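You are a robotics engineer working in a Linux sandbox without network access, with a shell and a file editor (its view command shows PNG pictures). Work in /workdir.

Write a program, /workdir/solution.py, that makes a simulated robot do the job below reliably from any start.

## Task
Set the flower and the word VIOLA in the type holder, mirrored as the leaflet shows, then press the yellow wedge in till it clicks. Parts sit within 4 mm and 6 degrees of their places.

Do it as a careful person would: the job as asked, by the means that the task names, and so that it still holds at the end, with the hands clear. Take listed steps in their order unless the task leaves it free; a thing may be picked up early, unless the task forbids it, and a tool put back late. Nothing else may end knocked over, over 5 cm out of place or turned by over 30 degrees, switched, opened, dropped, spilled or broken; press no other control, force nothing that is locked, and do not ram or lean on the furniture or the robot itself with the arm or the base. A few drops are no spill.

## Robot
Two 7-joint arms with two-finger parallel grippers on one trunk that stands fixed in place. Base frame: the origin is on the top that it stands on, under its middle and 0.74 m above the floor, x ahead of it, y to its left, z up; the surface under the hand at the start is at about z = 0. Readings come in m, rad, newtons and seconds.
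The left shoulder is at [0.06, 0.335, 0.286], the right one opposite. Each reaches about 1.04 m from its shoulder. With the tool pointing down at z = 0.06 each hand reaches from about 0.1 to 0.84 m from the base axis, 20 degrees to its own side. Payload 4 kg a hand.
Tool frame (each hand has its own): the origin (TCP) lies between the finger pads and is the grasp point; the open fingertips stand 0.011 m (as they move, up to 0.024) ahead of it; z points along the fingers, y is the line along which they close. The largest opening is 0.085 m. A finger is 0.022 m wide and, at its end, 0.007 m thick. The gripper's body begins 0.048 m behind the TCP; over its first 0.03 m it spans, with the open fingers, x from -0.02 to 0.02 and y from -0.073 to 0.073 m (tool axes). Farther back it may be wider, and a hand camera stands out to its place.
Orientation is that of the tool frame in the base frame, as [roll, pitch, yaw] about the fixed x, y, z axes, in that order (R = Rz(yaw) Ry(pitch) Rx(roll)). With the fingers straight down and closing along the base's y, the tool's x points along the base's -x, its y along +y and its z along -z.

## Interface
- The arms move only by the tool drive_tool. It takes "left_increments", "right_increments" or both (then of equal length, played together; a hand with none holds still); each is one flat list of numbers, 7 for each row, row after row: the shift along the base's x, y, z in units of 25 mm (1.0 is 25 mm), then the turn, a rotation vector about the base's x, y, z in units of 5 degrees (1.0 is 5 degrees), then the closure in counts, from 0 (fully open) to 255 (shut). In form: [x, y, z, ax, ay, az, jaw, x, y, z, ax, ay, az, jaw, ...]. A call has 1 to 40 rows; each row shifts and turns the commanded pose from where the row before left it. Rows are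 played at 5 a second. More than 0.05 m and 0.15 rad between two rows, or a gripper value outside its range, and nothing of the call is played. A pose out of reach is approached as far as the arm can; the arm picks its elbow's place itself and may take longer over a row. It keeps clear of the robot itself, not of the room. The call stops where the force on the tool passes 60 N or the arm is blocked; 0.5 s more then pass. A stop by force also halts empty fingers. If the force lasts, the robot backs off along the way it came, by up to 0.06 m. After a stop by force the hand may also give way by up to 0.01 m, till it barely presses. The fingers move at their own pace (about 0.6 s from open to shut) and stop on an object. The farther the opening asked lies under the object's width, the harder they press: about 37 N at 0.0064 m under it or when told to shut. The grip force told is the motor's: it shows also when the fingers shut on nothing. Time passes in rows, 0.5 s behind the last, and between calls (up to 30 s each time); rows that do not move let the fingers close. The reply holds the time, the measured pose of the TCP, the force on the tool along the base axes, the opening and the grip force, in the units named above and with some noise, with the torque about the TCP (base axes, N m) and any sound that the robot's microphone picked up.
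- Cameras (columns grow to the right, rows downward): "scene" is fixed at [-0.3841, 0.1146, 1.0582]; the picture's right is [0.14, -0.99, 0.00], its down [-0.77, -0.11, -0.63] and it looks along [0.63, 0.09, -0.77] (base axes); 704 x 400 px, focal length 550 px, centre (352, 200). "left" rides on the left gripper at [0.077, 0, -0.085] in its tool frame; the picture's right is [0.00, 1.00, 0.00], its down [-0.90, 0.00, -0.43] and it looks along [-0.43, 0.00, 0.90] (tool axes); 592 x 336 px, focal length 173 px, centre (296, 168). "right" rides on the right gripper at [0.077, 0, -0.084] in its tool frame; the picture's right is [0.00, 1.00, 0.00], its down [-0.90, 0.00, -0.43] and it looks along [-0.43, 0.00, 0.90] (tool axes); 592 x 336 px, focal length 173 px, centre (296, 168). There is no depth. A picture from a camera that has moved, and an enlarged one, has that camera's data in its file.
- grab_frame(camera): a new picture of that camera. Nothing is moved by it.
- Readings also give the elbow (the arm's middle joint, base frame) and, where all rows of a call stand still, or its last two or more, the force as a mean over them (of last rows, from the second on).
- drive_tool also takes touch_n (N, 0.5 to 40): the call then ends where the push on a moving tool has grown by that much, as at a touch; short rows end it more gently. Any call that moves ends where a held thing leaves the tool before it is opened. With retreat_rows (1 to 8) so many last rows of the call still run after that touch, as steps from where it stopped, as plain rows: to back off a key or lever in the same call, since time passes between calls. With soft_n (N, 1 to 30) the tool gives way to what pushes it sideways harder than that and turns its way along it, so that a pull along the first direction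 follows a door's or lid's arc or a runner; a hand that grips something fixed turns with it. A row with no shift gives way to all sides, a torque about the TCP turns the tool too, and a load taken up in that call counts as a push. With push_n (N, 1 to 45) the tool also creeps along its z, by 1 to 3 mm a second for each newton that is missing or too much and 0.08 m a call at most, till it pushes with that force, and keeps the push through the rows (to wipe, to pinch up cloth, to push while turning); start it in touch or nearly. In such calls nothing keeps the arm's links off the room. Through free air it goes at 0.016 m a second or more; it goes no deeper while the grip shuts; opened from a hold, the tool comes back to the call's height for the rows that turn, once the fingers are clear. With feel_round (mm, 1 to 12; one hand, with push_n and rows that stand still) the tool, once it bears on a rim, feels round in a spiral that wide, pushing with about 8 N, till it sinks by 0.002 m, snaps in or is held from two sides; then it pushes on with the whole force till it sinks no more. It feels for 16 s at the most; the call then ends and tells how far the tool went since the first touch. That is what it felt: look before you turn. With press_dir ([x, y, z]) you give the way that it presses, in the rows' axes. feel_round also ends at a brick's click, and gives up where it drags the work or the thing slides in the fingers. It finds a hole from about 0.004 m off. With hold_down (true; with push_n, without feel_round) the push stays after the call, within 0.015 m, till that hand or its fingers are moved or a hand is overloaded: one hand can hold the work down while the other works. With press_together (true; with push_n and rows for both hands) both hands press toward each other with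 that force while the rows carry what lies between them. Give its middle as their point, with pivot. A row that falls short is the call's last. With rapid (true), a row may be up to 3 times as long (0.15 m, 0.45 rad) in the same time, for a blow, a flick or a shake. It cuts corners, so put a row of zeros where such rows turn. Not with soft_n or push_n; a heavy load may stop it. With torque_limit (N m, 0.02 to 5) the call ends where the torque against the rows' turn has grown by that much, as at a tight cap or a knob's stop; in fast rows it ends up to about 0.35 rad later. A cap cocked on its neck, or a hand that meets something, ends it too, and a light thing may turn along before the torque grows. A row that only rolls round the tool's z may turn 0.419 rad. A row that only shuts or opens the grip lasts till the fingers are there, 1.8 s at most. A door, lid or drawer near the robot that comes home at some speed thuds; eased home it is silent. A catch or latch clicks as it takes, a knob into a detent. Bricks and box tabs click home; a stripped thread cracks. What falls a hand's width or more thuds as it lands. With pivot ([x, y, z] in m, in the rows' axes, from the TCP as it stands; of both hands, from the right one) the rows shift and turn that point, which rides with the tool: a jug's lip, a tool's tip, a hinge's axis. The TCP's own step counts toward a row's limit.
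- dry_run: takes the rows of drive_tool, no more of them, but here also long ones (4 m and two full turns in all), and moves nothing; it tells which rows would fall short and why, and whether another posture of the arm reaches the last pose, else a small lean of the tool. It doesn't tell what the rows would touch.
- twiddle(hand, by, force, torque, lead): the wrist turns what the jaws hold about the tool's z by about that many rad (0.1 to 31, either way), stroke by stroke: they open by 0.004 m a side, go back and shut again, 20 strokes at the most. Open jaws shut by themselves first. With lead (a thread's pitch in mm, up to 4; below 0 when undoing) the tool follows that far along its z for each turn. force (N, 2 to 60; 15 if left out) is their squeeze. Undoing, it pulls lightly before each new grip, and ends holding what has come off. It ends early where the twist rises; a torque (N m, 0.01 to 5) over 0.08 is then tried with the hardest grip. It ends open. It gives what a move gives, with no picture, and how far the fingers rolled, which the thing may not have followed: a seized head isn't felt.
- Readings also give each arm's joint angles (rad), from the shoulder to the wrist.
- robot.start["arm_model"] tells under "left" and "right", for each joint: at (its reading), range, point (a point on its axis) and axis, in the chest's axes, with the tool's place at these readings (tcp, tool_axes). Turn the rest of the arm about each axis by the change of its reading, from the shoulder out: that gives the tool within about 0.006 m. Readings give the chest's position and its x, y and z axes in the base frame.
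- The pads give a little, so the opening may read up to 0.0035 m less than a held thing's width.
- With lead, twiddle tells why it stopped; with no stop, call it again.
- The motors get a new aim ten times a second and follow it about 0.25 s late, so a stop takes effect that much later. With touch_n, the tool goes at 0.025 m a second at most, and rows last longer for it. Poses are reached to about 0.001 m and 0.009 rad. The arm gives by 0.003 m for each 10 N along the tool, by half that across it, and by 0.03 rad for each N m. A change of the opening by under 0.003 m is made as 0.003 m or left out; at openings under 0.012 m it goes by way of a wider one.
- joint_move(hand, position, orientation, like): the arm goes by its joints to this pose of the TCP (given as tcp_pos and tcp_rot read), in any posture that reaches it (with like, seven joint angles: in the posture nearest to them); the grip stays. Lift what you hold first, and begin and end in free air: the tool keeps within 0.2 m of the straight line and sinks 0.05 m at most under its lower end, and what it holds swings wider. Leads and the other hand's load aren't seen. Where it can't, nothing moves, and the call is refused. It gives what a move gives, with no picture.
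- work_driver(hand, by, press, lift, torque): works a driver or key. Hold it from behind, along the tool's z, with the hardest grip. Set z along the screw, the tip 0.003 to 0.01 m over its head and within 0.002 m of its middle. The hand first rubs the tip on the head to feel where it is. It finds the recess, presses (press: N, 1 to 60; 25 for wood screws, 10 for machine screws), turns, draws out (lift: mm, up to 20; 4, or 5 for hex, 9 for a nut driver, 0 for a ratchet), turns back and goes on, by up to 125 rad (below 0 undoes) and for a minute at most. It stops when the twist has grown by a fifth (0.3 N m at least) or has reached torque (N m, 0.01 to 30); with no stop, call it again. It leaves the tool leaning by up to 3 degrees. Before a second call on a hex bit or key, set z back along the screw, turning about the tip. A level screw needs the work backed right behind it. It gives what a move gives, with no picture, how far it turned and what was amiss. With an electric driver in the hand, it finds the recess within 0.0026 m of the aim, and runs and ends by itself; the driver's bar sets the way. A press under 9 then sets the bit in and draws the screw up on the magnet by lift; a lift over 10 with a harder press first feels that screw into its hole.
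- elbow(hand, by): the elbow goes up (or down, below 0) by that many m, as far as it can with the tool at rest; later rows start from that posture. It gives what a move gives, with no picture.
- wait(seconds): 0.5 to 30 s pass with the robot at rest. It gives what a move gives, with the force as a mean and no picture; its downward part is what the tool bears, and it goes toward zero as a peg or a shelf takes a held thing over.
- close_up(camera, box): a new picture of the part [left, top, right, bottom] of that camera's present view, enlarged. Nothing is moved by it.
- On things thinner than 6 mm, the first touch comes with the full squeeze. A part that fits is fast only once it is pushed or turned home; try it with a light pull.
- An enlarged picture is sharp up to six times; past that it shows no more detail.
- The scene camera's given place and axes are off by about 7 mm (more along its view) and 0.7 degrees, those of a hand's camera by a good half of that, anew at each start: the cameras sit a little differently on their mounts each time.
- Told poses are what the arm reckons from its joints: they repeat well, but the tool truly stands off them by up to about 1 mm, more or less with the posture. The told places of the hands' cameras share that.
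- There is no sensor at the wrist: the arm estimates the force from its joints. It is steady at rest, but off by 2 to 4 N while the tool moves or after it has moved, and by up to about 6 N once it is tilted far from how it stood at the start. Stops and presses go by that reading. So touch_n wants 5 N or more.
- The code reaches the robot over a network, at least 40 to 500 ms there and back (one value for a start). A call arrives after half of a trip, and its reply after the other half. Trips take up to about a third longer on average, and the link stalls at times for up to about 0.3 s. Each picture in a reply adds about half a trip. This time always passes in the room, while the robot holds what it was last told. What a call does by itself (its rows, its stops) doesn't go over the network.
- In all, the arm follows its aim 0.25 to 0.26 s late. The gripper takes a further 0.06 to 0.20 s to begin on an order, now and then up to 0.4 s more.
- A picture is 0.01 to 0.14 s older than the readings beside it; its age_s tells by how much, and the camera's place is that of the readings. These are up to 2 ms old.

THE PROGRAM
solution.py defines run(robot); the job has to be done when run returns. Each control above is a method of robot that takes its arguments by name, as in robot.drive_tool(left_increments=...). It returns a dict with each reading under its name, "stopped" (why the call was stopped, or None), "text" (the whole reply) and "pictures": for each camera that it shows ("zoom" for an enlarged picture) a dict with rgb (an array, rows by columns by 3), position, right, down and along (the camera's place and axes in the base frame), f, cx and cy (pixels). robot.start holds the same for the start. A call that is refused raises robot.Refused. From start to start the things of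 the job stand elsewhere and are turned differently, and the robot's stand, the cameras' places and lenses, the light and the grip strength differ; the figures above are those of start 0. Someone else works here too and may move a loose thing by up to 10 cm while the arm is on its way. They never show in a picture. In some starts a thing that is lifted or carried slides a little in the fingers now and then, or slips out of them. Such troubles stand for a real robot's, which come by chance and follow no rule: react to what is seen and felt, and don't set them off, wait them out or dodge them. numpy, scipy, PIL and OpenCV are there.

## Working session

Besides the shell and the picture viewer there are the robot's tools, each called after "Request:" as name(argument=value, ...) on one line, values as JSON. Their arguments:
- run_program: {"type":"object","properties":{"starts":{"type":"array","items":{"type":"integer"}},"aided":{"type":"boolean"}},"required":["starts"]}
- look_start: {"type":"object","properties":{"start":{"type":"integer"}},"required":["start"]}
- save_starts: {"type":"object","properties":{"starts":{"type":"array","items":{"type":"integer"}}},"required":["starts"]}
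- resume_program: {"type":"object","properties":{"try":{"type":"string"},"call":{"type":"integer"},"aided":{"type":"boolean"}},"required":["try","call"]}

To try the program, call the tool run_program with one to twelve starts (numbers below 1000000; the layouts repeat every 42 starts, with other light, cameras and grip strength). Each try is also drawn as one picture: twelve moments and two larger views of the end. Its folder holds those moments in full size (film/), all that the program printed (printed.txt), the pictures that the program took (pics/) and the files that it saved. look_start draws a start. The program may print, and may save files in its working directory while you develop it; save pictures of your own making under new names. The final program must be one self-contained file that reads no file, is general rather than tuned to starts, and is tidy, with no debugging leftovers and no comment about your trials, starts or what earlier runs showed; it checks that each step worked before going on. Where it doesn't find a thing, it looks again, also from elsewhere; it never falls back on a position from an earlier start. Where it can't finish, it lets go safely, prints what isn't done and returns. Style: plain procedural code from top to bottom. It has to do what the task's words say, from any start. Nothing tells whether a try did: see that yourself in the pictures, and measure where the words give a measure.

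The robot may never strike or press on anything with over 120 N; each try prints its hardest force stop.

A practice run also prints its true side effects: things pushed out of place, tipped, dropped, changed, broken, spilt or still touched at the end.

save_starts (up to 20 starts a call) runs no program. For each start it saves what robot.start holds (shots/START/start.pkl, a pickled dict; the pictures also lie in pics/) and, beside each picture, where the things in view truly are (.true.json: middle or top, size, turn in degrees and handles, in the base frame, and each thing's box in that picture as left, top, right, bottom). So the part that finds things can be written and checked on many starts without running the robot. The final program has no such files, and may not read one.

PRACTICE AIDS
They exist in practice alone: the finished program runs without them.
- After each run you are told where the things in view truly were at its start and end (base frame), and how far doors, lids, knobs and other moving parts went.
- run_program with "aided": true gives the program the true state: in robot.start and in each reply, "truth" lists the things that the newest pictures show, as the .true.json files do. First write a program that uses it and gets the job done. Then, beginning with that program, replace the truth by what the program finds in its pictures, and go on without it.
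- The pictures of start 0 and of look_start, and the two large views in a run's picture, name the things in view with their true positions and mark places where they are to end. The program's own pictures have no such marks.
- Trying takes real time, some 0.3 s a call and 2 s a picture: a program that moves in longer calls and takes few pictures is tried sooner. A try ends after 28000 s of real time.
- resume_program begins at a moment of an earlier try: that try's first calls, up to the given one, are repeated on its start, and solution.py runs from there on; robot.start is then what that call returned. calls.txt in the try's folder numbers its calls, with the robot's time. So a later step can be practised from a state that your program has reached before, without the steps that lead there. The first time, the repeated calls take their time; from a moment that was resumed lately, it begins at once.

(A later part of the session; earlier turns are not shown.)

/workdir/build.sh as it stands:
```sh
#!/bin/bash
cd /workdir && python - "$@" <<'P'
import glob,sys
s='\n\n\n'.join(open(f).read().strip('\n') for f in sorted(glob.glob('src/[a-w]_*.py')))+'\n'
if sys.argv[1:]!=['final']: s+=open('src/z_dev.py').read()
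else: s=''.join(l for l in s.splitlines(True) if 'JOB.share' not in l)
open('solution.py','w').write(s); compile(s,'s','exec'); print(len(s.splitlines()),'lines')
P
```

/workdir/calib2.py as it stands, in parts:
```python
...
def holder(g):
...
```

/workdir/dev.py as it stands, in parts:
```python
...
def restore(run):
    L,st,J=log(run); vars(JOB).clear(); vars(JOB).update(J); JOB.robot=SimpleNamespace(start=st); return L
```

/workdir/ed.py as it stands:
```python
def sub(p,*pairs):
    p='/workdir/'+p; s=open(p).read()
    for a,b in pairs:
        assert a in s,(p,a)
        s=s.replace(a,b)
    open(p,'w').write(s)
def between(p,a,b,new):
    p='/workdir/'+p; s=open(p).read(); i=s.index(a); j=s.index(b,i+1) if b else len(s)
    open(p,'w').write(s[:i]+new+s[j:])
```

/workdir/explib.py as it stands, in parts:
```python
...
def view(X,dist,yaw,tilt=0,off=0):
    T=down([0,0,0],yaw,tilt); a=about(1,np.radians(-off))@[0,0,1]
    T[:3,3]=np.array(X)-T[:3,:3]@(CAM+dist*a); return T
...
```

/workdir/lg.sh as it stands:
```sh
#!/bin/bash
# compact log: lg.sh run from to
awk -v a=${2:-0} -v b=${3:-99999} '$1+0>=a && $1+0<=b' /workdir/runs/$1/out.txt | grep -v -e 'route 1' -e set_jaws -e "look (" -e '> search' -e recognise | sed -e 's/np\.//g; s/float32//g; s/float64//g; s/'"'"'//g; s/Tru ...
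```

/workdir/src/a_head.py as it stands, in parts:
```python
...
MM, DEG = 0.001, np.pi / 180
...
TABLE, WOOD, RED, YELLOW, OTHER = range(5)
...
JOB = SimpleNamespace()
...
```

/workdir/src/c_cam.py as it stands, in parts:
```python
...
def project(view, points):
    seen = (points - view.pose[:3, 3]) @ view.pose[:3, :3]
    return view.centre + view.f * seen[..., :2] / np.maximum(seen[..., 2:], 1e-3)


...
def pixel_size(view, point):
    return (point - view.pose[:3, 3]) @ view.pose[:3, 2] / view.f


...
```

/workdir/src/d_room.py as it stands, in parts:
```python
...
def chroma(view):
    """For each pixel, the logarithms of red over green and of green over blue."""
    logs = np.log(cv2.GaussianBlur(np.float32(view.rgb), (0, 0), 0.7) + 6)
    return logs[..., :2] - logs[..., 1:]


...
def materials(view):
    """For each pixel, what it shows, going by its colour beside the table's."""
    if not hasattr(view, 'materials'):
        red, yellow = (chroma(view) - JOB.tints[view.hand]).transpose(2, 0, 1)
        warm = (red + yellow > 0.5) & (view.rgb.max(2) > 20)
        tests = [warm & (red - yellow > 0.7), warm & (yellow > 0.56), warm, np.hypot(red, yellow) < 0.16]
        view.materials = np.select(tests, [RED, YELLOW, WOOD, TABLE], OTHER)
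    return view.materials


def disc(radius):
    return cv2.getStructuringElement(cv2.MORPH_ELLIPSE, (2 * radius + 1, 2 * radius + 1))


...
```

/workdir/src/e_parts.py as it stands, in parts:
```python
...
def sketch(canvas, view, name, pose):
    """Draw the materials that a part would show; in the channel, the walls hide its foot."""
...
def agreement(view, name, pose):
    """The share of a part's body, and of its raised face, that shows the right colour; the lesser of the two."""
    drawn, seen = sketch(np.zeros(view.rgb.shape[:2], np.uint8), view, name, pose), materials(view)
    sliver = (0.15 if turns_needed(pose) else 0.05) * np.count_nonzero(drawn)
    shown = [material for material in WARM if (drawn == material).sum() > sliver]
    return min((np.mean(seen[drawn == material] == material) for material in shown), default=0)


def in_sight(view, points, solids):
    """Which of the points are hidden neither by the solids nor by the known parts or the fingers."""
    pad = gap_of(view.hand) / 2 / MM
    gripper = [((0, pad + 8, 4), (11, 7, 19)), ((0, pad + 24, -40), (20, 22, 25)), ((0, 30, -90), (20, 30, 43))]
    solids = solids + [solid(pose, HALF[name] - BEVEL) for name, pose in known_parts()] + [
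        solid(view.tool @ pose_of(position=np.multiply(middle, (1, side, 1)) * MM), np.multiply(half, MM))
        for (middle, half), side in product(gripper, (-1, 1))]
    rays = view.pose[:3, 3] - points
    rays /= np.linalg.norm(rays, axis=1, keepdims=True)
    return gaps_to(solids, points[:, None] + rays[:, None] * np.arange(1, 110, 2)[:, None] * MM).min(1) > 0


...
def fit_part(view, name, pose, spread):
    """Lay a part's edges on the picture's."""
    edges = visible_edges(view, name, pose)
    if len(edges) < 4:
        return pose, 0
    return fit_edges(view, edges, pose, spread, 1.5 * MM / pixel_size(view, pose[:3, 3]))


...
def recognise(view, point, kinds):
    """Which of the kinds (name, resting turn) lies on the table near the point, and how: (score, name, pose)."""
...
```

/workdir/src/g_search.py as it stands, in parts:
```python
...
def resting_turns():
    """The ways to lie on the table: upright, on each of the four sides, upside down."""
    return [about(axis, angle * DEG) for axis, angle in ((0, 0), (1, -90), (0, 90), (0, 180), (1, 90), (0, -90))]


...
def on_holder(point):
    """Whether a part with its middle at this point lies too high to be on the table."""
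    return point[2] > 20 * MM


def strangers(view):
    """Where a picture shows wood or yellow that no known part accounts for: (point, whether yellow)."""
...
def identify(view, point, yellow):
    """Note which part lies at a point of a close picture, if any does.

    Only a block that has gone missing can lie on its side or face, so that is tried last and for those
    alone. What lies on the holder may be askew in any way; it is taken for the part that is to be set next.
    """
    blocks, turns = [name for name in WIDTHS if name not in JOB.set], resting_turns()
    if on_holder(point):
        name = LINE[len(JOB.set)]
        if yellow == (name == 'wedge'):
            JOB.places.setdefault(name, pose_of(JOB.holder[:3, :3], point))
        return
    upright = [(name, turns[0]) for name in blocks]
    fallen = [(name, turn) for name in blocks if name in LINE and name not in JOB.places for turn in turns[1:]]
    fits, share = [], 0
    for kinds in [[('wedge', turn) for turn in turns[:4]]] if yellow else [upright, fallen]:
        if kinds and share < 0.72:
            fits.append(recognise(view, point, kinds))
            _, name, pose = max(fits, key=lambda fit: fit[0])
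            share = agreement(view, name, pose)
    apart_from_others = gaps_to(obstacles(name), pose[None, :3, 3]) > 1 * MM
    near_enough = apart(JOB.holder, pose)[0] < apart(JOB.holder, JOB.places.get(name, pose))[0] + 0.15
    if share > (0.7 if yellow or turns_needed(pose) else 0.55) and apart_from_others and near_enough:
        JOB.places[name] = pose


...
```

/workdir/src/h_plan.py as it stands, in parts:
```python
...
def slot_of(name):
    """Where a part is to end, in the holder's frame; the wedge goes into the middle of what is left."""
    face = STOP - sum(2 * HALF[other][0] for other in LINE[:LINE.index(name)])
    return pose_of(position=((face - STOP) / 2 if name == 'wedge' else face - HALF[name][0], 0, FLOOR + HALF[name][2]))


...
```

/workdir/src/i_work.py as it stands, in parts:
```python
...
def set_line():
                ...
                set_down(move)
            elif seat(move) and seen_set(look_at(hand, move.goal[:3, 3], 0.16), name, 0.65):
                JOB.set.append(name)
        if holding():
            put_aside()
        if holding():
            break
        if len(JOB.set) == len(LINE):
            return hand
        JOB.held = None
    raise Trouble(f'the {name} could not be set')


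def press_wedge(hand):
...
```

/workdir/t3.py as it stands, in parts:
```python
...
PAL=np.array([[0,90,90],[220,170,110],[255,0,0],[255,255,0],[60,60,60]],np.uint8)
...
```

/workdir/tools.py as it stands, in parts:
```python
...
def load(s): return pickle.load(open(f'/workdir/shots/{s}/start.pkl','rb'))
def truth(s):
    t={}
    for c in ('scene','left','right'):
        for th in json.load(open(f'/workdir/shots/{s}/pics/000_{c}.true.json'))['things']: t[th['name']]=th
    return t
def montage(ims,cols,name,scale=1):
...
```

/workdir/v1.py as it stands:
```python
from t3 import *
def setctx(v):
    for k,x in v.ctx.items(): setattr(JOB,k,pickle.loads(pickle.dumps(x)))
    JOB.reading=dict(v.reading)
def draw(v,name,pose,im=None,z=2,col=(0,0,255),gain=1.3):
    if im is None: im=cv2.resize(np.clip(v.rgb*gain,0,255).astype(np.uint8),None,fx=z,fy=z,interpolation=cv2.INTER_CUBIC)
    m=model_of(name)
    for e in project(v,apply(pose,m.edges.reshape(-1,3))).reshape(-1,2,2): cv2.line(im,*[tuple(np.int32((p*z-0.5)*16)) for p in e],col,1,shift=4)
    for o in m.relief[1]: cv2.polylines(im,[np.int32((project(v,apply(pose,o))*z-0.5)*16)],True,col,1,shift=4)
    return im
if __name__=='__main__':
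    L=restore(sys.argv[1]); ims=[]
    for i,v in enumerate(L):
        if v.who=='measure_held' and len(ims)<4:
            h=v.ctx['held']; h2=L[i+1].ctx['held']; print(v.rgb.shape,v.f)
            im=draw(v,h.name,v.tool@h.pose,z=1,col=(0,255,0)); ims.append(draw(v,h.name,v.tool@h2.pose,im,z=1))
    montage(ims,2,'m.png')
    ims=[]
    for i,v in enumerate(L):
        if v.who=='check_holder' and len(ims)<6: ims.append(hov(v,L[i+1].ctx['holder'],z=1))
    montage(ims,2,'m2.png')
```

View /workdir/m.png

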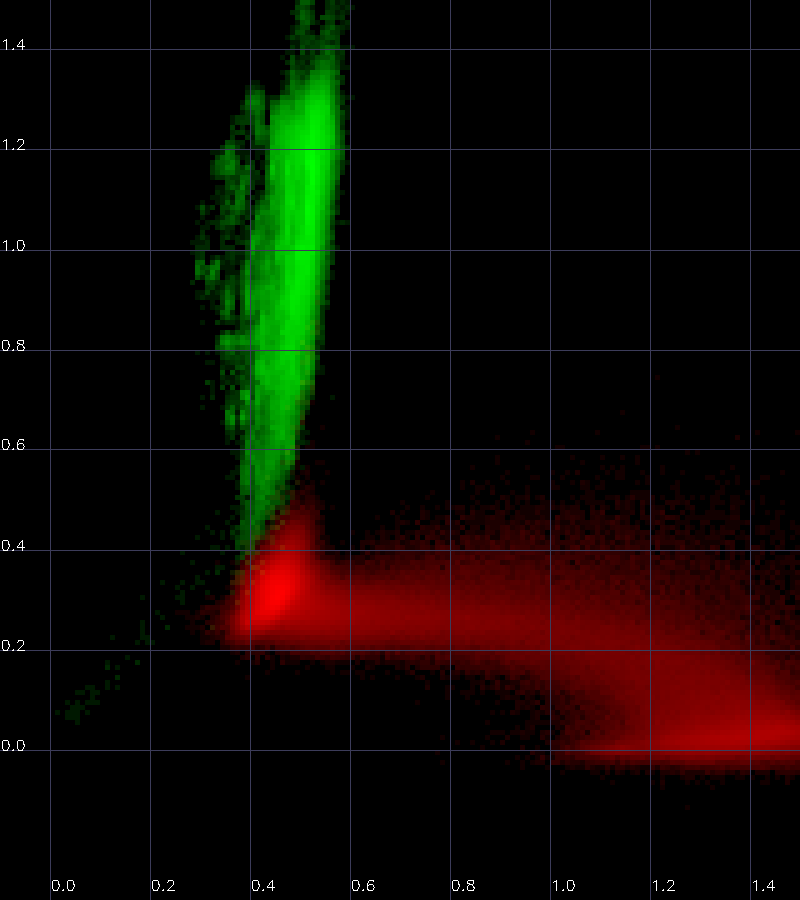

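```bash
cd /workdir && cat > t42.py <<'P'
from v1 import *
import glob,os
def mat(view,rule):
    red, yellow = (chroma(view) - JOB.tints[view.hand]).transpose(2, 0, 1)
    warm = (red + yellow > 0.5) & (view.rgb.max(2) > 20)
    view.materials=np.select([warm & (red - yellow > 0.7), warm & rule(red,yellow), warm, np.hypot(red, yellow) < 0.16], [RED, YELLOW, WOOD, TABLE], OTHER)
R={'old':lambda r,y:y>0.56,'new':lambda r,y:y>r}
n=0; ims=[]
for d in sorted(glob.glob('runs/02[4-6]_start*')):
    L=restore(d[5:])
    for i,v in enumerate(L):
        if v.hand not in JOB.tints or v.who in('calibrate','measure_held','check_holder'): continue
        setctx(v)
        if JOB.holder is None: JOB.holder=next(w.ctx['holder'] for w in L[i:] if w.who=='scan')
        res={}
        for k,f in R.items():
            mat(v,f); res[k]=[(tuple((p[:2]*100).round().astype(int).tolist()),bool(y)) for p,y in strangers(v)]
        n+=1
        diff=set(res['old'])^set(res['new'])
        if diff:
            print(d[5:],i,v.who,'old only',set(res['old'])-set(res['new']),'new only',set(res['new'])-set(res['old']))
            if len(ims)<8: ims+= [v.rgb[::1,::1],PAL[v.materials]]
print(n)
if ims: montage([cv2.resize(a,(330,188)) for a in ims],4,'m.png')
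P
OMP_NUM_THREADS=1 python t42.py | cut -c1-220 | tail -50
```

```text
025_start63 4 survey old only {((16, -81), False)} new only {((16, -81), True)}
025_start63 5 survey old only {((15, -80), False)} new only {((15, -80), True)}
025_start63 11 scan old only {((14, -90), True)} new only {((14, -90), False)}
025_start63 12 scan old only {((14, -90), True)} new only {((14, -90), False)}
025_start64 16 scan old only {((-31, -22), True)} new only {((-31, -22), False)}
025_start64 17 scan old only {((-31, -22), True)} new only {((-31, -22), False)}
025_start64 18 scan old only {((-31, -22), True)} new only {((-31, -22), False)}
025_start64 49 lookouts old only {((-23, -19), False)} new only {((-23, -19), True)}
025_start65 8 scan old only {((15, -90), True)} new only {((15, -90), False)}
025_start65 10 scan old only {((14, -90), True)} new only {((14, -90), False)}
025_start66 5 survey old only {((-24, -18), False)} new only {((-24, -18), True)}
025_start68 11 scan old only {((10, -85), True)} new only {((10, -85), False)}
025_start69 2 survey old only {((-23, -20), False)} new only {((-23, -20), True)}
025_start69 5 survey old only {((-21, -18), False)} new only {((-21, -18), True)}
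025_start91 5 survey old only {((26, 38), False)} new only {((26, 38), True)}
026_start66 5 survey old only {((-22, -18), False)} new only {((-22, -18), True)}
026_start70 2 survey old only {((7, 14), False)} new only {((7, 14), True)}
026_start70 4 survey old only {((12, -50), False)} new only {((12, -50), True)}
026_start70 13 scan old only {((10, -60), True)} new only {((10, -60), False)}
026_start70 14 scan old only {((9, -59), True)} new only {((9, -59), False)}
026_start71 1 survey old only {((12, -55), False)} new only {((12, -55), True)}
026_start71 4 survey old only {((9, -50), False)} new only {((9, -50), True)}
026_start71 5 survey old only {((26, 46), False), ((9, -50), False)} new only {((9, -50), True), ((26, 46), True)}
026_start72 4 survey old only {((26, 7), False)} new only {((26, 7), True)}
026_start73 4 survey old only {((14, -58), False)} new only {((14, -58), True)}
026_start73 13 scan old only {((14, -70), True)} new only {((14, -70), False)}
026_start73 14 scan old only {((13, -69), True)} new only {((13, -69), False)}
026_start84 2 survey old only {((-23, -19), False)} new only {((-23, -19), True)}
026_start84 5 survey old only {((-23, -17), False)} new only {((-23, -17), True)}
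026_start84 16 scan old only {((-31, -22), True)} new only {((-31, -22), False)}
026_start84 17 scan old only {((-31, -22), True)} new only {((-31, -22), False)}
026_start85 5 survey old only {((-21, -16), False)} new only {((-21, -16), True)}
026_start85 16 scan old only {((-31, -22), True)} new only {((-31, -22), False)}
026_start85 17 scan old only {((-31, -22), True)} new only {((-31, -22), False)}
026_start85 18 scan old only {((-31, -22), True)} new only {((-31, -22), False)}
026_start86 9 scan old only {((10, -85), True)} new only {((10, -85), False)}
026_start86 10 scan old only {((9, -84), True)} new only {((9, -84), False)}
026_start88 4 survey old only {((9, -2), False), ((10, -55), False)} new only {((9, -2), True), ((10, -55), True)}
026_start88 5 survey old only {((13, -53), False)} new only {((13, -53), True)}
026_start88 14 scan old only {((9, -64), True)} new only {((9, -64), False)}
026_start88 15 scan old only {((9, -64), True)} new only {((9, -64), False)}
026_start89 2 survey old only {((8, -11), False)} new only {((8, -11), True)}
026_start89 6 find_holder old only {((25, -16), False)} new only {((25, -16), True)}
026_start89 10 scan old only {((10, -84), True)} new only {((10, -84), False)}
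026_start89 11 scan old only {((9, -84), True)} new only {((9, -84), False)}
026_start89 25 find_holder old only {((25, -16), False)} new only {((25, -16), True)}
026_start90 5 survey old only {((-23, -17), False)} new only {((-23, -17), True)}
026_start90 16 scan old only {((-31, -22), True)} new only {((-31, -22), False)}
026_start90 17 scan old only {((-31, -22), True)} new only {((-31, -22), False)}
1668
```

```bash
cd /workdir && python - <<'P'
from v1 import *
def mat(view,rule):
    red, yellow = (chroma(view) - JOB.tints[view.hand]).transpose(2, 0, 1)
    warm = (red + yellow > 0.5) & (view.rgb.max(2) > 20)
    return np.select([warm & (red - yellow > 0.7), warm & rule(red,yellow), warm, np.hypot(red, yellow) < 0.16], [RED, YELLOW, WOOD, TABLE], OTHER)
ims=[]
for run,i in [('026_start84',16),('026_start70',13),('026_start88',14),('026_start70',4)]:
    L=restore(run); v=L[i]
    ims+=[v.rgb,PAL[mat(v,lambda r,y:y>0.56)],PAL[mat(v,lambda r,y:y>r)]]
montage([cv2.resize(a,(440,250)) for a in ims],3,'m.png')
P
grep -h "identify" runs/026_start{84,70,88}/out.txt | grep "\[\]" | head -20
```

```text
  27.4 identify [-252.0, -172.0] True None []
  27.4 identify [-311.0, -92.0] False None []
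  23.6 identify [92.0, -495.0] True None []
  23.6 identify [-7.0, -483.0] False None []
  25.5 identify [96.0, -548.0] True None []
  25.5 identify [-4.0, -532.0] False None []
 160.7 identify [133.0, 264.0] False None []
 160.7 identify [133.0, 264.0] False None []
 170.4 identify [31.0, -539.0] False None []
```

View /workdir/m.png

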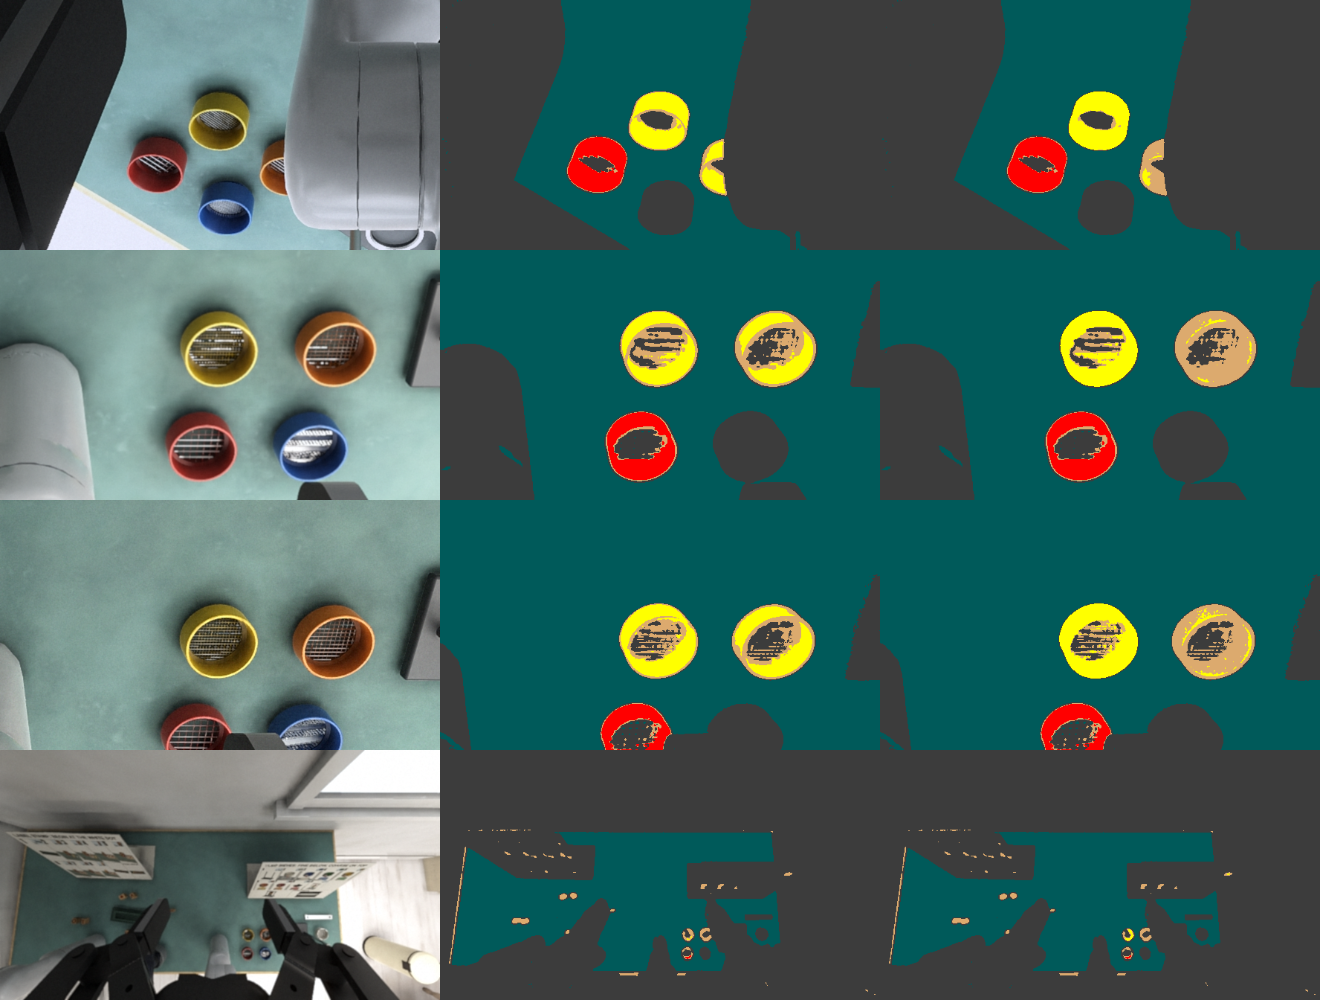

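```bash
cd /workdir && cat > t43.py <<'P'
from v1 import *
import glob,os
def mat(view,rule):
    red, yellow = (chroma(view) - JOB.tints[view.hand]).transpose(2, 0, 1)
    warm = (red + yellow > 0.5) & (view.rgb.max(2) > 20)
    view.materials=np.select([warm & (red - yellow > 0.7), warm & rule(red,yellow), warm, np.hypot(red, yellow) < 0.16], [RED, YELLOW, WOOD, TABLE], OTHER)
R={'old':lambda r,y:y>0.56,'new':lambda r,y:y>np.minimum(r,0.56)}
rows=[]
for d in sorted(glob.glob('runs/02[3-6]_start*')):
    L=restore(d[5:])
    for i,v in enumerate(L):
        if v.who not in('scan','look_again'): continue
        setctx(v); JOB.earlier={}; JOB.places.pop('wedge',None)
        t=v.truth.get('yellow wedge')
        for k,f in R.items():
            mat(v,f)
            for p,y in strangers(v):
                if not y or on_holder(p): continue
                if np.linalg.norm(project(v,p)-np.array(v.rgb.shape[1::-1])/2)>120: continue
                sc,n,pose=recognise(v,p,[('wedge',t_) for t_ in resting_turns()[:4]])
                ag=agreement(v,n,pose); sh=fit_part(v,n,pose,np.zeros(6))[1]
                dr=sketch(np.zeros(v.rgb.shape[:2],np.uint8),v,n,pose); s=pixel_size(v,p)
                ring=(cv2.dilate(dr,disc(int(0.007/s)+2))>0)&~(cv2.dilate(dr,disc(int(0.002/s)+1))>0)
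                true=t is not None and np.linalg.norm(np.array(t['centre'])[:2]-p[:2])<0.03
                rows.append((d[5:],i,k,true,ag,sh,(v.materials[ring]==YELLOW).mean(),np.linalg.norm(p-JOB.holder[:3,3]),p))
pickle.dump(rows,open('/tmp/rows.pkl','wb'))
for k in R:
    for true in(True,False):
        A=np.array([r[4:8] for r in rows if r[2]==k and r[3]==true])
        print(k,true,len(A))
        for j,nm in enumerate(('agree','edges','ring','dist')): s=np.sort(A[:,j]).round(2); print('   ',nm,s[:6],np.median(s),s[-6:])
P
OMP_NUM_THREADS=1 timeout 560 python t43.py
```

```text
old True 205
    agree [0.73 0.88 0.89 0.89 0.89 0.89] 0.96 [0.99 0.99 0.99 0.99 0.99 0.99]
    edges [0.33 0.45 0.46 0.47 0.5  0.53] 0.85 [1. 1. 1. 1. 1. 1.]
    ring [0. 0. 0. 0. 0. 0.] 0.0 [0. 0. 0. 0. 0. 0.]
    dist [0.08 0.08 0.09 0.1  0.1  0.1 ] 0.17 [0.35 0.37 0.4  0.4  0.46 0.46]
old False 77
    agree [0.08 0.28 0.29 0.29 0.29 0.38] 0.59 [0.71 0.71 0.72 0.73 0.73 0.93]
    edges [0.34 0.36 0.39 0.39 0.41 0.41] 0.55 [0.64 0.64 0.64 0.64 0.66 0.93]
    ring [0.   0.   0.   0.   0.01 0.01] 0.2 [0.35 0.35 0.35 0.35 0.35 0.38]
    dist [0.04 0.05 0.1  0.59 0.6  0.6 ] 0.66 [0.72 0.72 0.73 0.76 0.76 0.77]
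new True 205
    agree [0.93 0.94 0.96 0.96 0.97 0.97] 0.99 [1. 1. 1. 1. 1. 1.]
    edges [0.33 0.45 0.46 0.47 0.5  0.53] 0.85 [1. 1. 1. 1. 1. 1.]
    ring [0. 0. 0. 0. 0. 0.] 0.0 [0.   0.   0.   0.   0.   0.02]
    dist [0.08 0.08 0.09 0.1  0.1  0.1 ] 0.17 [0.35 0.37 0.4  0.4  0.46 0.46]
new False 77
    agree [0.21 0.34 0.43 0.45 0.46 0.47] 0.65 [0.79 0.79 0.82 0.83 0.84 0.99]
    edges [0.34 0.36 0.36 0.38 0.39 0.41] 0.53 [0.66 0.66 0.67 0.7  0.73 0.93]
    ring [0.   0.   0.   0.01 0.01 0.01] 0.29 [0.39 0.42 0.42 0.45 0.46 0.46]
    dist [0.04 0.05 0.1  0.59 0.6  0.6 ] 0.66 [0.72 0.72 0.73 0.76 0.76 0.77]
```

```bash
cd /workdir && python - <<'P'
import pickle,numpy as np
rows=pickle.load(open('/tmp/rows.pkl','rb'))
for r in rows:
    if r[2]=='new' and not r[3] and (r[6]<0.2 or r[4]>0.75): print(r[0],r[1],np.round(r[4:8],2),r[8].round(2))
P
```

```text
023_start42 16 [0.45 0.59 0.01 0.76] [-0.3  -0.22  0.01]
023_start42 17 [0.79 0.6  0.37 0.69] [-0.25 -0.18  0.01]
023_start42 106 [0.43 0.36 0.   0.76] [-0.28 -0.25  0.01]
023_start42 106 [0.69 0.54 0.01 0.68] [-0.22 -0.19  0.01]
023_start43 17 [0.78 0.53 0.37 0.63] [-0.25 -0.17  0.01]
023_start43 17 [0.56 0.54 0.05 0.69] [-0.31 -0.21  0.01]
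023_start43 18 [0.58 0.41 0.05 0.69] [-0.31 -0.21  0.01]
023_start47 10 [0.51 0.34 0.17 0.68] [ 0.13 -0.81  0.01]
023_start47 38 [0.21 0.44 0.09 0.04] [ 0.33 -0.12  0.01]
023_start48 16 [0.76 0.58 0.39 0.65] [-0.25 -0.17  0.01]
023_start48 16 [0.48 0.56 0.   0.72] [-0.3  -0.22  0.01]
023_start48 17 [0.82 0.66 0.36 0.66] [-0.25 -0.17  0.01]
024_start46 29 [0.56 0.48 0.12 0.64] [ 0.08 -0.52  0.01]
024_start46 30 [0.58 0.56 0.12 0.64] [ 0.08 -0.52  0.01]
024_start46 73 [0.58 0.5  0.09 0.64] [ 0.09 -0.52  0.01]
024_start46 74 [0.59 0.55 0.09 0.64] [ 0.09 -0.52  0.01]
024_start48 16 [0.47 0.64 0.01 0.72] [-0.3  -0.22  0.01]
024_start48 17 [0.79 0.47 0.36 0.65] [-0.25 -0.17  0.01]
024_start53 38 [0.47 0.73 0.17 0.68] [ 0.08 -0.49  0.01]
024_start53 38 [0.51 0.64 0.12 0.66] [ 0.13 -0.47  0.01]
024_start53 73 [0.54 0.53 0.11 0.68] [ 0.08 -0.49  0.01]
024_start53 73 [0.56 0.7  0.15 0.66] [ 0.13 -0.48  0.01]
025_start62 8 [0.76 0.62 0.34 0.68] [ 0.1  -0.85  0.01]
025_start64 16 [0.83 0.49 0.36 0.61] [-0.25 -0.18  0.01]
025_start64 16 [0.6  0.59 0.08 0.68] [-0.31 -0.22  0.01]
025_start64 17 [0.75 0.47 0.46 0.6 ] [-0.26 -0.17  0.01]
025_start64 18 [0.59 0.64 0.09 0.68] [-0.31 -0.22  0.01]
026_start71 15 [0.34 0.39 0.11 0.05] [0.26 0.46 0.01]
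026_start84 16 [0.53 0.52 0.09 0.77] [-0.31 -0.22  0.01]
026_start85 16 [0.77 0.52 0.36 0.63] [-0.25 -0.18  0.01]
026_start85 16 [0.55 0.53 0.12 0.69] [-0.31 -0.22  0.01]
026_start85 18 [0.77 0.36 0.36 0.62] [-0.25 -0.17  0.01]
026_start85 18 [0.53 0.42 0.12 0.69] [-0.31 -0.22  0.01]
026_start90 16 [0.79 0.47 0.34 0.66] [-0.25 -0.17  0.01]
026_start90 16 [0.59 0.56 0.09 0.73] [-0.31 -0.22  0.01]
026_start90 17 [0.79 0.45 0.36 0.66] [-0.25 -0.18  0.01]
026_start90 36 [0.84 0.64 0.38 0.65] [-0.24 -0.18  0.01]
026_start90 65 [0.99 0.93 0.   0.1 ] [0.2  0.29 0.01]
```

```bash
cd /workdir && python - <<'P'
from ed import sub
sub('src/d_room.py',
 ("""        tests = [warm & (red - yellow > 0.7), warm & (yellow > 0.56), warm, np.hypot(red, yellow) < 0.16]
        view.materials = np.select(tests, [RED, YELLOW, WOOD, TABLE], OTHER)
""","""        shade = np.select([red - yellow > 0.7, yellow > np.minimum(red, 0.56)], [RED, YELLOW], WOOD)
        view.materials = np.select([warm, np.hypot(red, yellow) < 0.16], [shade, TABLE], OTHER)
"""))
sub('src/e_parts.py',
 ("def in_sight(view, points, solids):\n",'''def spill(view, pose):
    """The share of yellow in a band round the wedge, which is high if the thing there is larger than the wedge."""
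    drawn, size = sketch(np.zeros(view.rgb.shape[:2], np.uint8), view, 'wedge', pose), pixel_size(view, pose[:3, 3])
    distance = ndimage.distance_transform_edt(drawn == 0) * size
    band = (distance > 2.5 * MM) & (distance < 8 * MM)
    return np.count_nonzero(materials(view)[band] == YELLOW) / max(band.sum(), 1)


def in_sight(view, points, solids):
'''))
sub('src/g_search.py',
 ("            share = agreement(view, name, pose)\n","            share = agreement(view, name, pose) - (spill(view, pose) if yellow else 0)\n"))
P
W=260 ./lg.sh 026_start72 84 120 | grep -v "travel\|route"; echo; W=260 ./lg.sh 026_start84 144 175| grep -v "travel\|route"; echo;  W=260 ./lg.sh 026_start88 145 180| grep -v "travel\|route"; echo; W=260 ./lg.sh 026_start90 250 280| grep -v "travel\|route"; echo;  W=260 ./lg.sh 026_start66 244 262| grep -v "travel\|route"
```

```text
  85.2 seat True 
  85.2 seen_set (flower, True, [0.9, 0.0, -0.0], TE(-0.6 -1.4|0.3) z14.0) 
  85.2 next_move (V, left, sets, 28, 0, 0, (303.4 -221.4 11.8|0.0 -0.0 117.3), (156.1 -162.6 28.0|0.0 0.0 -105.7), 1.3) 
  88.8 identify [305.0, -222.0] False None [(V, (304.8 -221.9 11.8|-0.0 -0.0 115.8), 0.8, TE(0.8 -0.9|-0.2) z13.0)]
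  94.3 drive (l, z35.8, err, [0.2, -0.5, -0.2], F, [0.4, 0.5, 0.2], gap, 0.0367, , {touch_n: 7}) 
 100.2 take (V, False) 
 100.2 next_move (V, left, sets, 28, 0, 0, (304.8 -221.9 11.8|-0.0 -0.0 115.8), (156.1 -162.6 28.0|0.0 0.0 -105.7), 1.8) 
 110.6 take (V, False) 
 110.6 identify [245.0, -165.0] False None [(V, (246.1 -165.1 11.8|-0.0 -0.0 125.4), 0.85, TE(0.1 1.9|-0.6) z13.0)]
 110.6 identify [19.0, -802.0] False None []
 110.6 next_move (V, left, sets, 28, 0, 0, (246.1 -165.1 11.8|-0.0 -0.0 125.4), (156.1 -162.6 28.0|0.0 0.0 -105.7), 1.1) 
 117.5 identify [246.0, -165.0] False None [(V, (245.7 -165.2 11.8|0.0 0.0 125.7), 0.82, TE(-0.3 1.8|-0.3) z13.0)]
 117.5 identify [287.0, -136.0] False None [(L, (287.1 -136.6 11.8|0.0 -0.0 -125.7), 0.87, TE(-0.9 1.4|-1.7) z13.0)]

 145.2 seat True 
 145.2 seen_set (I, True, [0.87, -0.32, 0.6], TE(-2.2 -0.8|0.1) z14.0) 
 145.2 next_move (O, right, sets, 28, 0, 0, (462.3 165.6 11.8|-0.0 0.0 -119.8), (305.5 232.8 28.0|0.0 -0.0 -131.9), 1.6) 
 155.6 identify [461.0, 167.0] False None [(O, (461.6 166.9 11.8|-0.0 0.0 60.2), 0.86, TE(0.6 0.9|0.2) z13.0)]
 160.5 drive (r, z35.8, err, [-0.0, -0.1, 0.0], F, [-0.2, -0.1, 0.4], gap, 0.0367, , {touch_n: 7}) 
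 166.3 take (O, False) 
 166.3 next_move (O, right, sets, 28, 10, 10, (461.6 166.9 11.8|0.0 -0.0 -119.8), (305.5 232.8 28.0|0.0 -0.0 -131.9), 1.5) 
 168.8 take (O, False) 
 168.8 identify [513.0, 237.0] False None [(O, (511.6 236.4 11.8|-0.0 -0.0 55.6), 0.88, TE(-0.4 0.4|-0.4) z13.0)]
 168.8 next_move (O, right, sets, 28, 10, 10, (511.6 236.4 11.8|0.0 0.0 -124.4), (305.5 232.8 28.0|0.0 -0.0 -131.9), 1.5) 
 173.9 identify [512.0, 236.0] False None [(O, (512.6 236.5 11.8|-0.0 -0.0 -124.2), 0.86, TE(0.6 0.5|-0.2) z13.0)]

 145.8 seat True 
 145.8 seen_set (I, True, [0.87, 0.0, -0.3], TE(-0.1 2.0|0.1) z14.0) 
 145.8 next_move (O, right, sets, 28, 0, 0, (197.2 272.5 11.8|-0.0 -0.0 -103.9), (189.9 113.5 28.0|0.0 0.0 -95.9), 1.2) 
 149.2 identify [198.0, 273.0] False None [(O, (197.5 273.1 11.8|-0.0 -0.0 -103.9), 0.85, TE(0.5 1.1|0.1) z13.0)]
 153.5 drive (r, z35.8, err, [-0.1, 0.1, -0.7], F, [-1.0, -1.8, 1.0], gap, 0.0368, , {touch_n: 7}) 
 158.5 take (O, False) 
 158.5 next_move (O, right, sets, 28, 10, 10, (197.5 273.1 11.8|-0.0 -0.0 -103.9), (189.9 113.5 28.0|0.0 0.0 -95.9), 1.3) 
 160.7 identify [133.0, 264.0] False None []
 160.7 take (O, False) 
 160.7 identify [133.0, 264.0] False None []
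 170.4 fit_holder (True, [0.92, 27.92], (190.1 113.6 -0.0|-0.0 0.0 -96.0), TE(0.1 1.6|-0.0) z14.0) 
 170.4 fit_holder (True, [0.92, 28.0], (190.1 113.6 -0.0|-0.0 0.0 -96.0), TE(0.1 1.6|-0.0) z14.0) 
 170.4 identify [31.0, -539.0] False None []
 170.4 identify [137.0, 258.0] False None [(O, (139.0 257.9 11.8|0.0 0.0 71.1), 0.78, TE(-0.0 0.9|0.1) z13.0)]
 170.4 next_move (O, right, sets, 28, -20, -20, (139.0 257.9 11.8|-0.0 -0.0 -108.9), (190.1 113.1 28.0|-0.0 0.0 -96.0), 3.1) 

 252.3 set_down True 
 252.3 next_move (V, right, sets, 28, 10, 10, (300.0 400.0 11.8|0.0 0.0 60.0), (243.6 198.5 28.0|0.0 0.0 -133.9), 2.4) 
 273.0 identify [300.0, 402.0] False None [(V, (300.8 402.1 11.8|-0.0 -0.0 -119.6), 0.83, TE(0.8 1.1|0.4) z13.0)]
 273.0 take (V, False) 
 273.0 next_move (V, right, sets, 28, 20, 20, (300.8 402.1 11.8|-0.0 -0.0 -119.6), (243.6 198.5 28.0|0.0 0.0 -133.9), 1.9) 
 277.9 identify [301.0, 402.0] False None [(V, (300.9 402.5 11.8|-0.0 -0.0 -119.5), 0.86, TE(0.9 1.5|0.5) z13.0)]

 244.8 seat True 
 244.8 seen_set (A, True, [0.85, -0.34, 0.3], TE(-0.6 -1.6|0.0) z14.0) 
 244.8 next_move (wedge, right, STAGE, 28, -40, 50, (352.6 191.3 7.7|-44.6 -90.0 0.0), (350.0 450.0 14.8|0.0 0.0 -120.0), 4.7) cpu 3.3
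 255.4 identify [346.0, 197.0] True None [(wedge, (350.2 193.3 7.8|135.7 -90.0 0.0), 0.95, TE(-0.8 1.3|-0.3) z8.0)]
 255.4 take (wedge, False) 
 255.4 next_move (wedge, left, STAGE, 28, -40, 50, (350.2 193.3 7.8|135.7 -90.0 0.0), (450.0 250.0 14.8|0.0 0.0 60.0), 3.6) cpu 4.5
```

```bash
cd /workdir && python - <<'P'
from ed import sub
sub('src/i_work.py',
 ("""            return hand
        JOB.held = None
""","""            return hand
        if JOB.held:
            print(f'The {name} slipped out of the fingers and is sought again.')
        JOB.held = None
"""))
P
cat > t44.py <<'P'
from v1 import *
import glob
def old(view):
    red, yellow = (chroma(view) - JOB.tints[view.hand]).transpose(2, 0, 1)
    warm = (red + yellow > 0.5) & (view.rgb.max(2) > 20)
    view.materials=np.select([warm & (red - yellow > 0.7), warm & (yellow>0.56), warm, np.hypot(red, yellow) < 0.16], [RED, YELLOW, WOOD, TABLE], OTHER)
A=[];B=[]
for d in sorted(glob.glob('runs/02[3-6]_start*')):
    L=restore(d[5:])
    for i,v in enumerate(L[:-1]):
        setctx(v)
        if v.who in('scan','look_again'): parts=[(n,p) for n,p in L[i+1].ctx['places'].items() if n not in v.ctx['places'] and p[2,3]<0.02 and 20<project(v,p[:3,3])[1]<v.rgb.shape[0]-20 and 20<project(v,p[:3,3])[0]<v.rgb.shape[1]-20]
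        elif v.who in('set_line','inspect') and L[i+1].ctx['holder'] is not None: parts=[(n,L[i+1].ctx['holder']@slot_of(n)) for n in L[i+1].ctx['set'][-1:] if n!='wedge']
        else: continue
        old(v); a=[agreement(v,*p) for p in parts]; del v.materials
        for (n,p),x in zip(parts,a):
            if n=='wedge': B.append((x,agreement(v,n,p),spill(v,p)))
            else: A.append((x,agreement(v,n,p)))
A=np.array(A);B=np.array(B); d=A[:,1]-A[:,0]
print(len(A),'blocks change',np.sort(d)[[0,1,2,5,20,len(d)//2,-1]].round(3),'low old',np.sort(A[:,0])[:12].round(2),'new',np.sort(A[:,1])[:12].round(2))
print(len(B),np.sort(B[:,0])[:6].round(2),np.sort(B[:,1]-B[:,2])[:6].round(2),B[:,2].max())
P
OMP_NUM_THREADS=1 python t44.py; ./build.sh
```

```text
661 blocks change [-0.008 -0.002 -0.001  0.     0.     0.     0.   ] low old [0.   0.   0.   0.   0.   0.   0.   0.   0.   0.02 0.09 0.1 ] new [0.   0.   0.   0.   0.   0.   0.   0.   0.   0.02 0.09 0.1 ]
52 [0.62 0.63 0.71 0.84 0.88 0.89] [0.39 0.47 0.65 0.65 0.88 0.97] 0.5498184751916095
1551 lines
```

```bash
cd /workdir && sed -i "s/if n=='wedge': B.append((x,agreement(v,n,p),spill(v,p)))/if n=='wedge':\n                B.append((x,agreement(v,n,p),spill(v,p)))\n                if B[-1][1]-B[-1][2]<0.9: print(d,i,v.who,np.round(B[-1],2),ps(p),v.truth.get('yellow wedge',{}).get('centre'))/" t44.py && OMP_NUM_THREADS=1 python t44.py
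```

```text
runs/024_start44 144 scan [0.93 0.94 0.55] (118.2 -734.0 14.8|180.0 -0.0 41.0) [0.301, -0.003, 0.015]
runs/025_start62 8 scan [0.71 0.78 0.31] (94.0 -853.0 7.7|107.1 -90.0 0.0) [0.297, -0.262, 0.008]
runs/025_start66 24 look_again [0.63 0.65 0.  ] (352.5 192.0 7.8|136.0 -90.0 0.0) [0.351, 0.192, 0.008]
runs/026_start66 24 look_again [0.62 0.65 0.  ] (352.9 192.0 7.8|135.4 -90.0 0.0) [0.351, 0.192, 0.008]
runs/026_start86 35 look_again [0.84 0.88 0.  ] (239.4 -177.6 7.7|0.5 -90.0 0.0) [0.238, -0.176, 0.008]
661 blocks change [-0.008 -0.002 -0.001  0.     0.     0.     0.   ] low old [0.   0.   0.   0.   0.   0.   0.   0.   0.   0.02 0.09 0.1 ] new [0.   0.   0.   0.   0.   0.   0.   0.   0.   0.02 0.09 0.1 ]
52 [0.62 0.63 0.71 0.84 0.88 0.89] [0.39 0.47 0.65 0.65 0.88 0.97] 0.5498184751916095<sys>:0: UserWarning: Gimbal lock detected. Setting third angle to zero since it is not possible to uniquely determine all angles.
```

```bash
cd /workdir && python - <<'P'
import glob,re
n=0
for f in sorted(glob.glob('runs/02[1-6]_start*/out.txt')):
    for l in open(f):
        if ' identify ' not in l: continue
        for m in re.finditer(r"\('(\w+)', '\(([-\d. ]+)\|([-\d. ]+)\)', ([\d.]+), '(.*?)'\)",l):
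            n+=1
            te=re.match(r'TE\(([-\d.]+) ([-\d.]+)',m[5])
            if te and (float(te[1])**2+float(te[2])**2)**.5>14 or (not te and m[1] not in 'TF'): print(f[5:-8],l[:7],m[0][:120])
print(n)
P
```

```text
022_start45  285.1  ('T', '(228.2 -232.1 11.8|0.0 0.0 -95.9)', 0.8, 'TE(0.2 -422.1|-9.9) z13.0')
023_start48  309.9  ('O', '(290.5 239.7 29.0|0.0 -0.0 -133.9)', 0.0, 'TE(-8.5 -12.3|-89.9) z30.0')
023_start51   28.9  ('V', '(11.2 -118.2 11.8|0.0 0.0 -0.1)', 0.74, 'TE(-10.8 -209.2|62.9) z13.0')
023_start57  107.0  ('F', '(335.1 -161.0 11.8|0.0 -0.0 109.3)', 0.74, 'TE(107.1 -131.0|25.3) z13.0')
024_start44 1014.0  ('wedge', '(99.4 -726.4 14.7|0.0 0.0 106.7)', 0.94, 'TE(-201.6 -723.4|-12.3) z15.0')
024_start44 1014.0  ('wedge', '(121.6 -735.8 13.7|90.0 -0.0 -83.0)', 0.89, 'TE(-179.4 -732.8|-47.7) z15.0')
024_start44 1014.0  ('wedge', '(91.1 -748.9 13.8|90.0 0.0 -151.3)', 0.94, 'TE(-209.9 -745.9|-36.1) z15.0')
024_start44 1014.0  ('wedge', '(118.2 -734.0 14.8|180.0 -0.0 41.0)', 0.93, 'TE(-182.8 -731.0|-78.0) z15.0')
024_start48  692.9  ('L', '(304.9 257.1 29.0|0.0 -0.0 -133.7)', 0.26, 'TE(17.9 15.1|-0.7) z29.0')
024_start48  702.6  ('L', '(303.2 250.6 29.0|0.0 -0.0 -133.1)', 0.09, 'TE(16.2 8.6|-0.1) z29.0')
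024_start48  705.5  ('L', '(300.0 256.0 29.0|0.0 -0.0 -133.9)', 0.08, 'TE(13.0 14.0|-0.9) z29.0')
024_start48  705.5  ('L', '(299.8 255.8 29.0|0.0 -0.0 -133.7)', 0.08, 'TE(12.8 13.8|-0.7) z29.0')
025_start62   28.4  ('wedge', '(94.0 -853.0 7.7|107.1 -90.0 0.0)', 0.71, 'TE(-203.0 -591.0|85.1) z8.0')
026_start90  414.5  ('O', '(238.9 347.4 15.0|180.0 -0.0 60.2)', 0.95, '')
026_start90  425.8  ('O', '(237.2 348.2 15.0|180.0 -0.0 59.9)', 0.94, '')
1654
```

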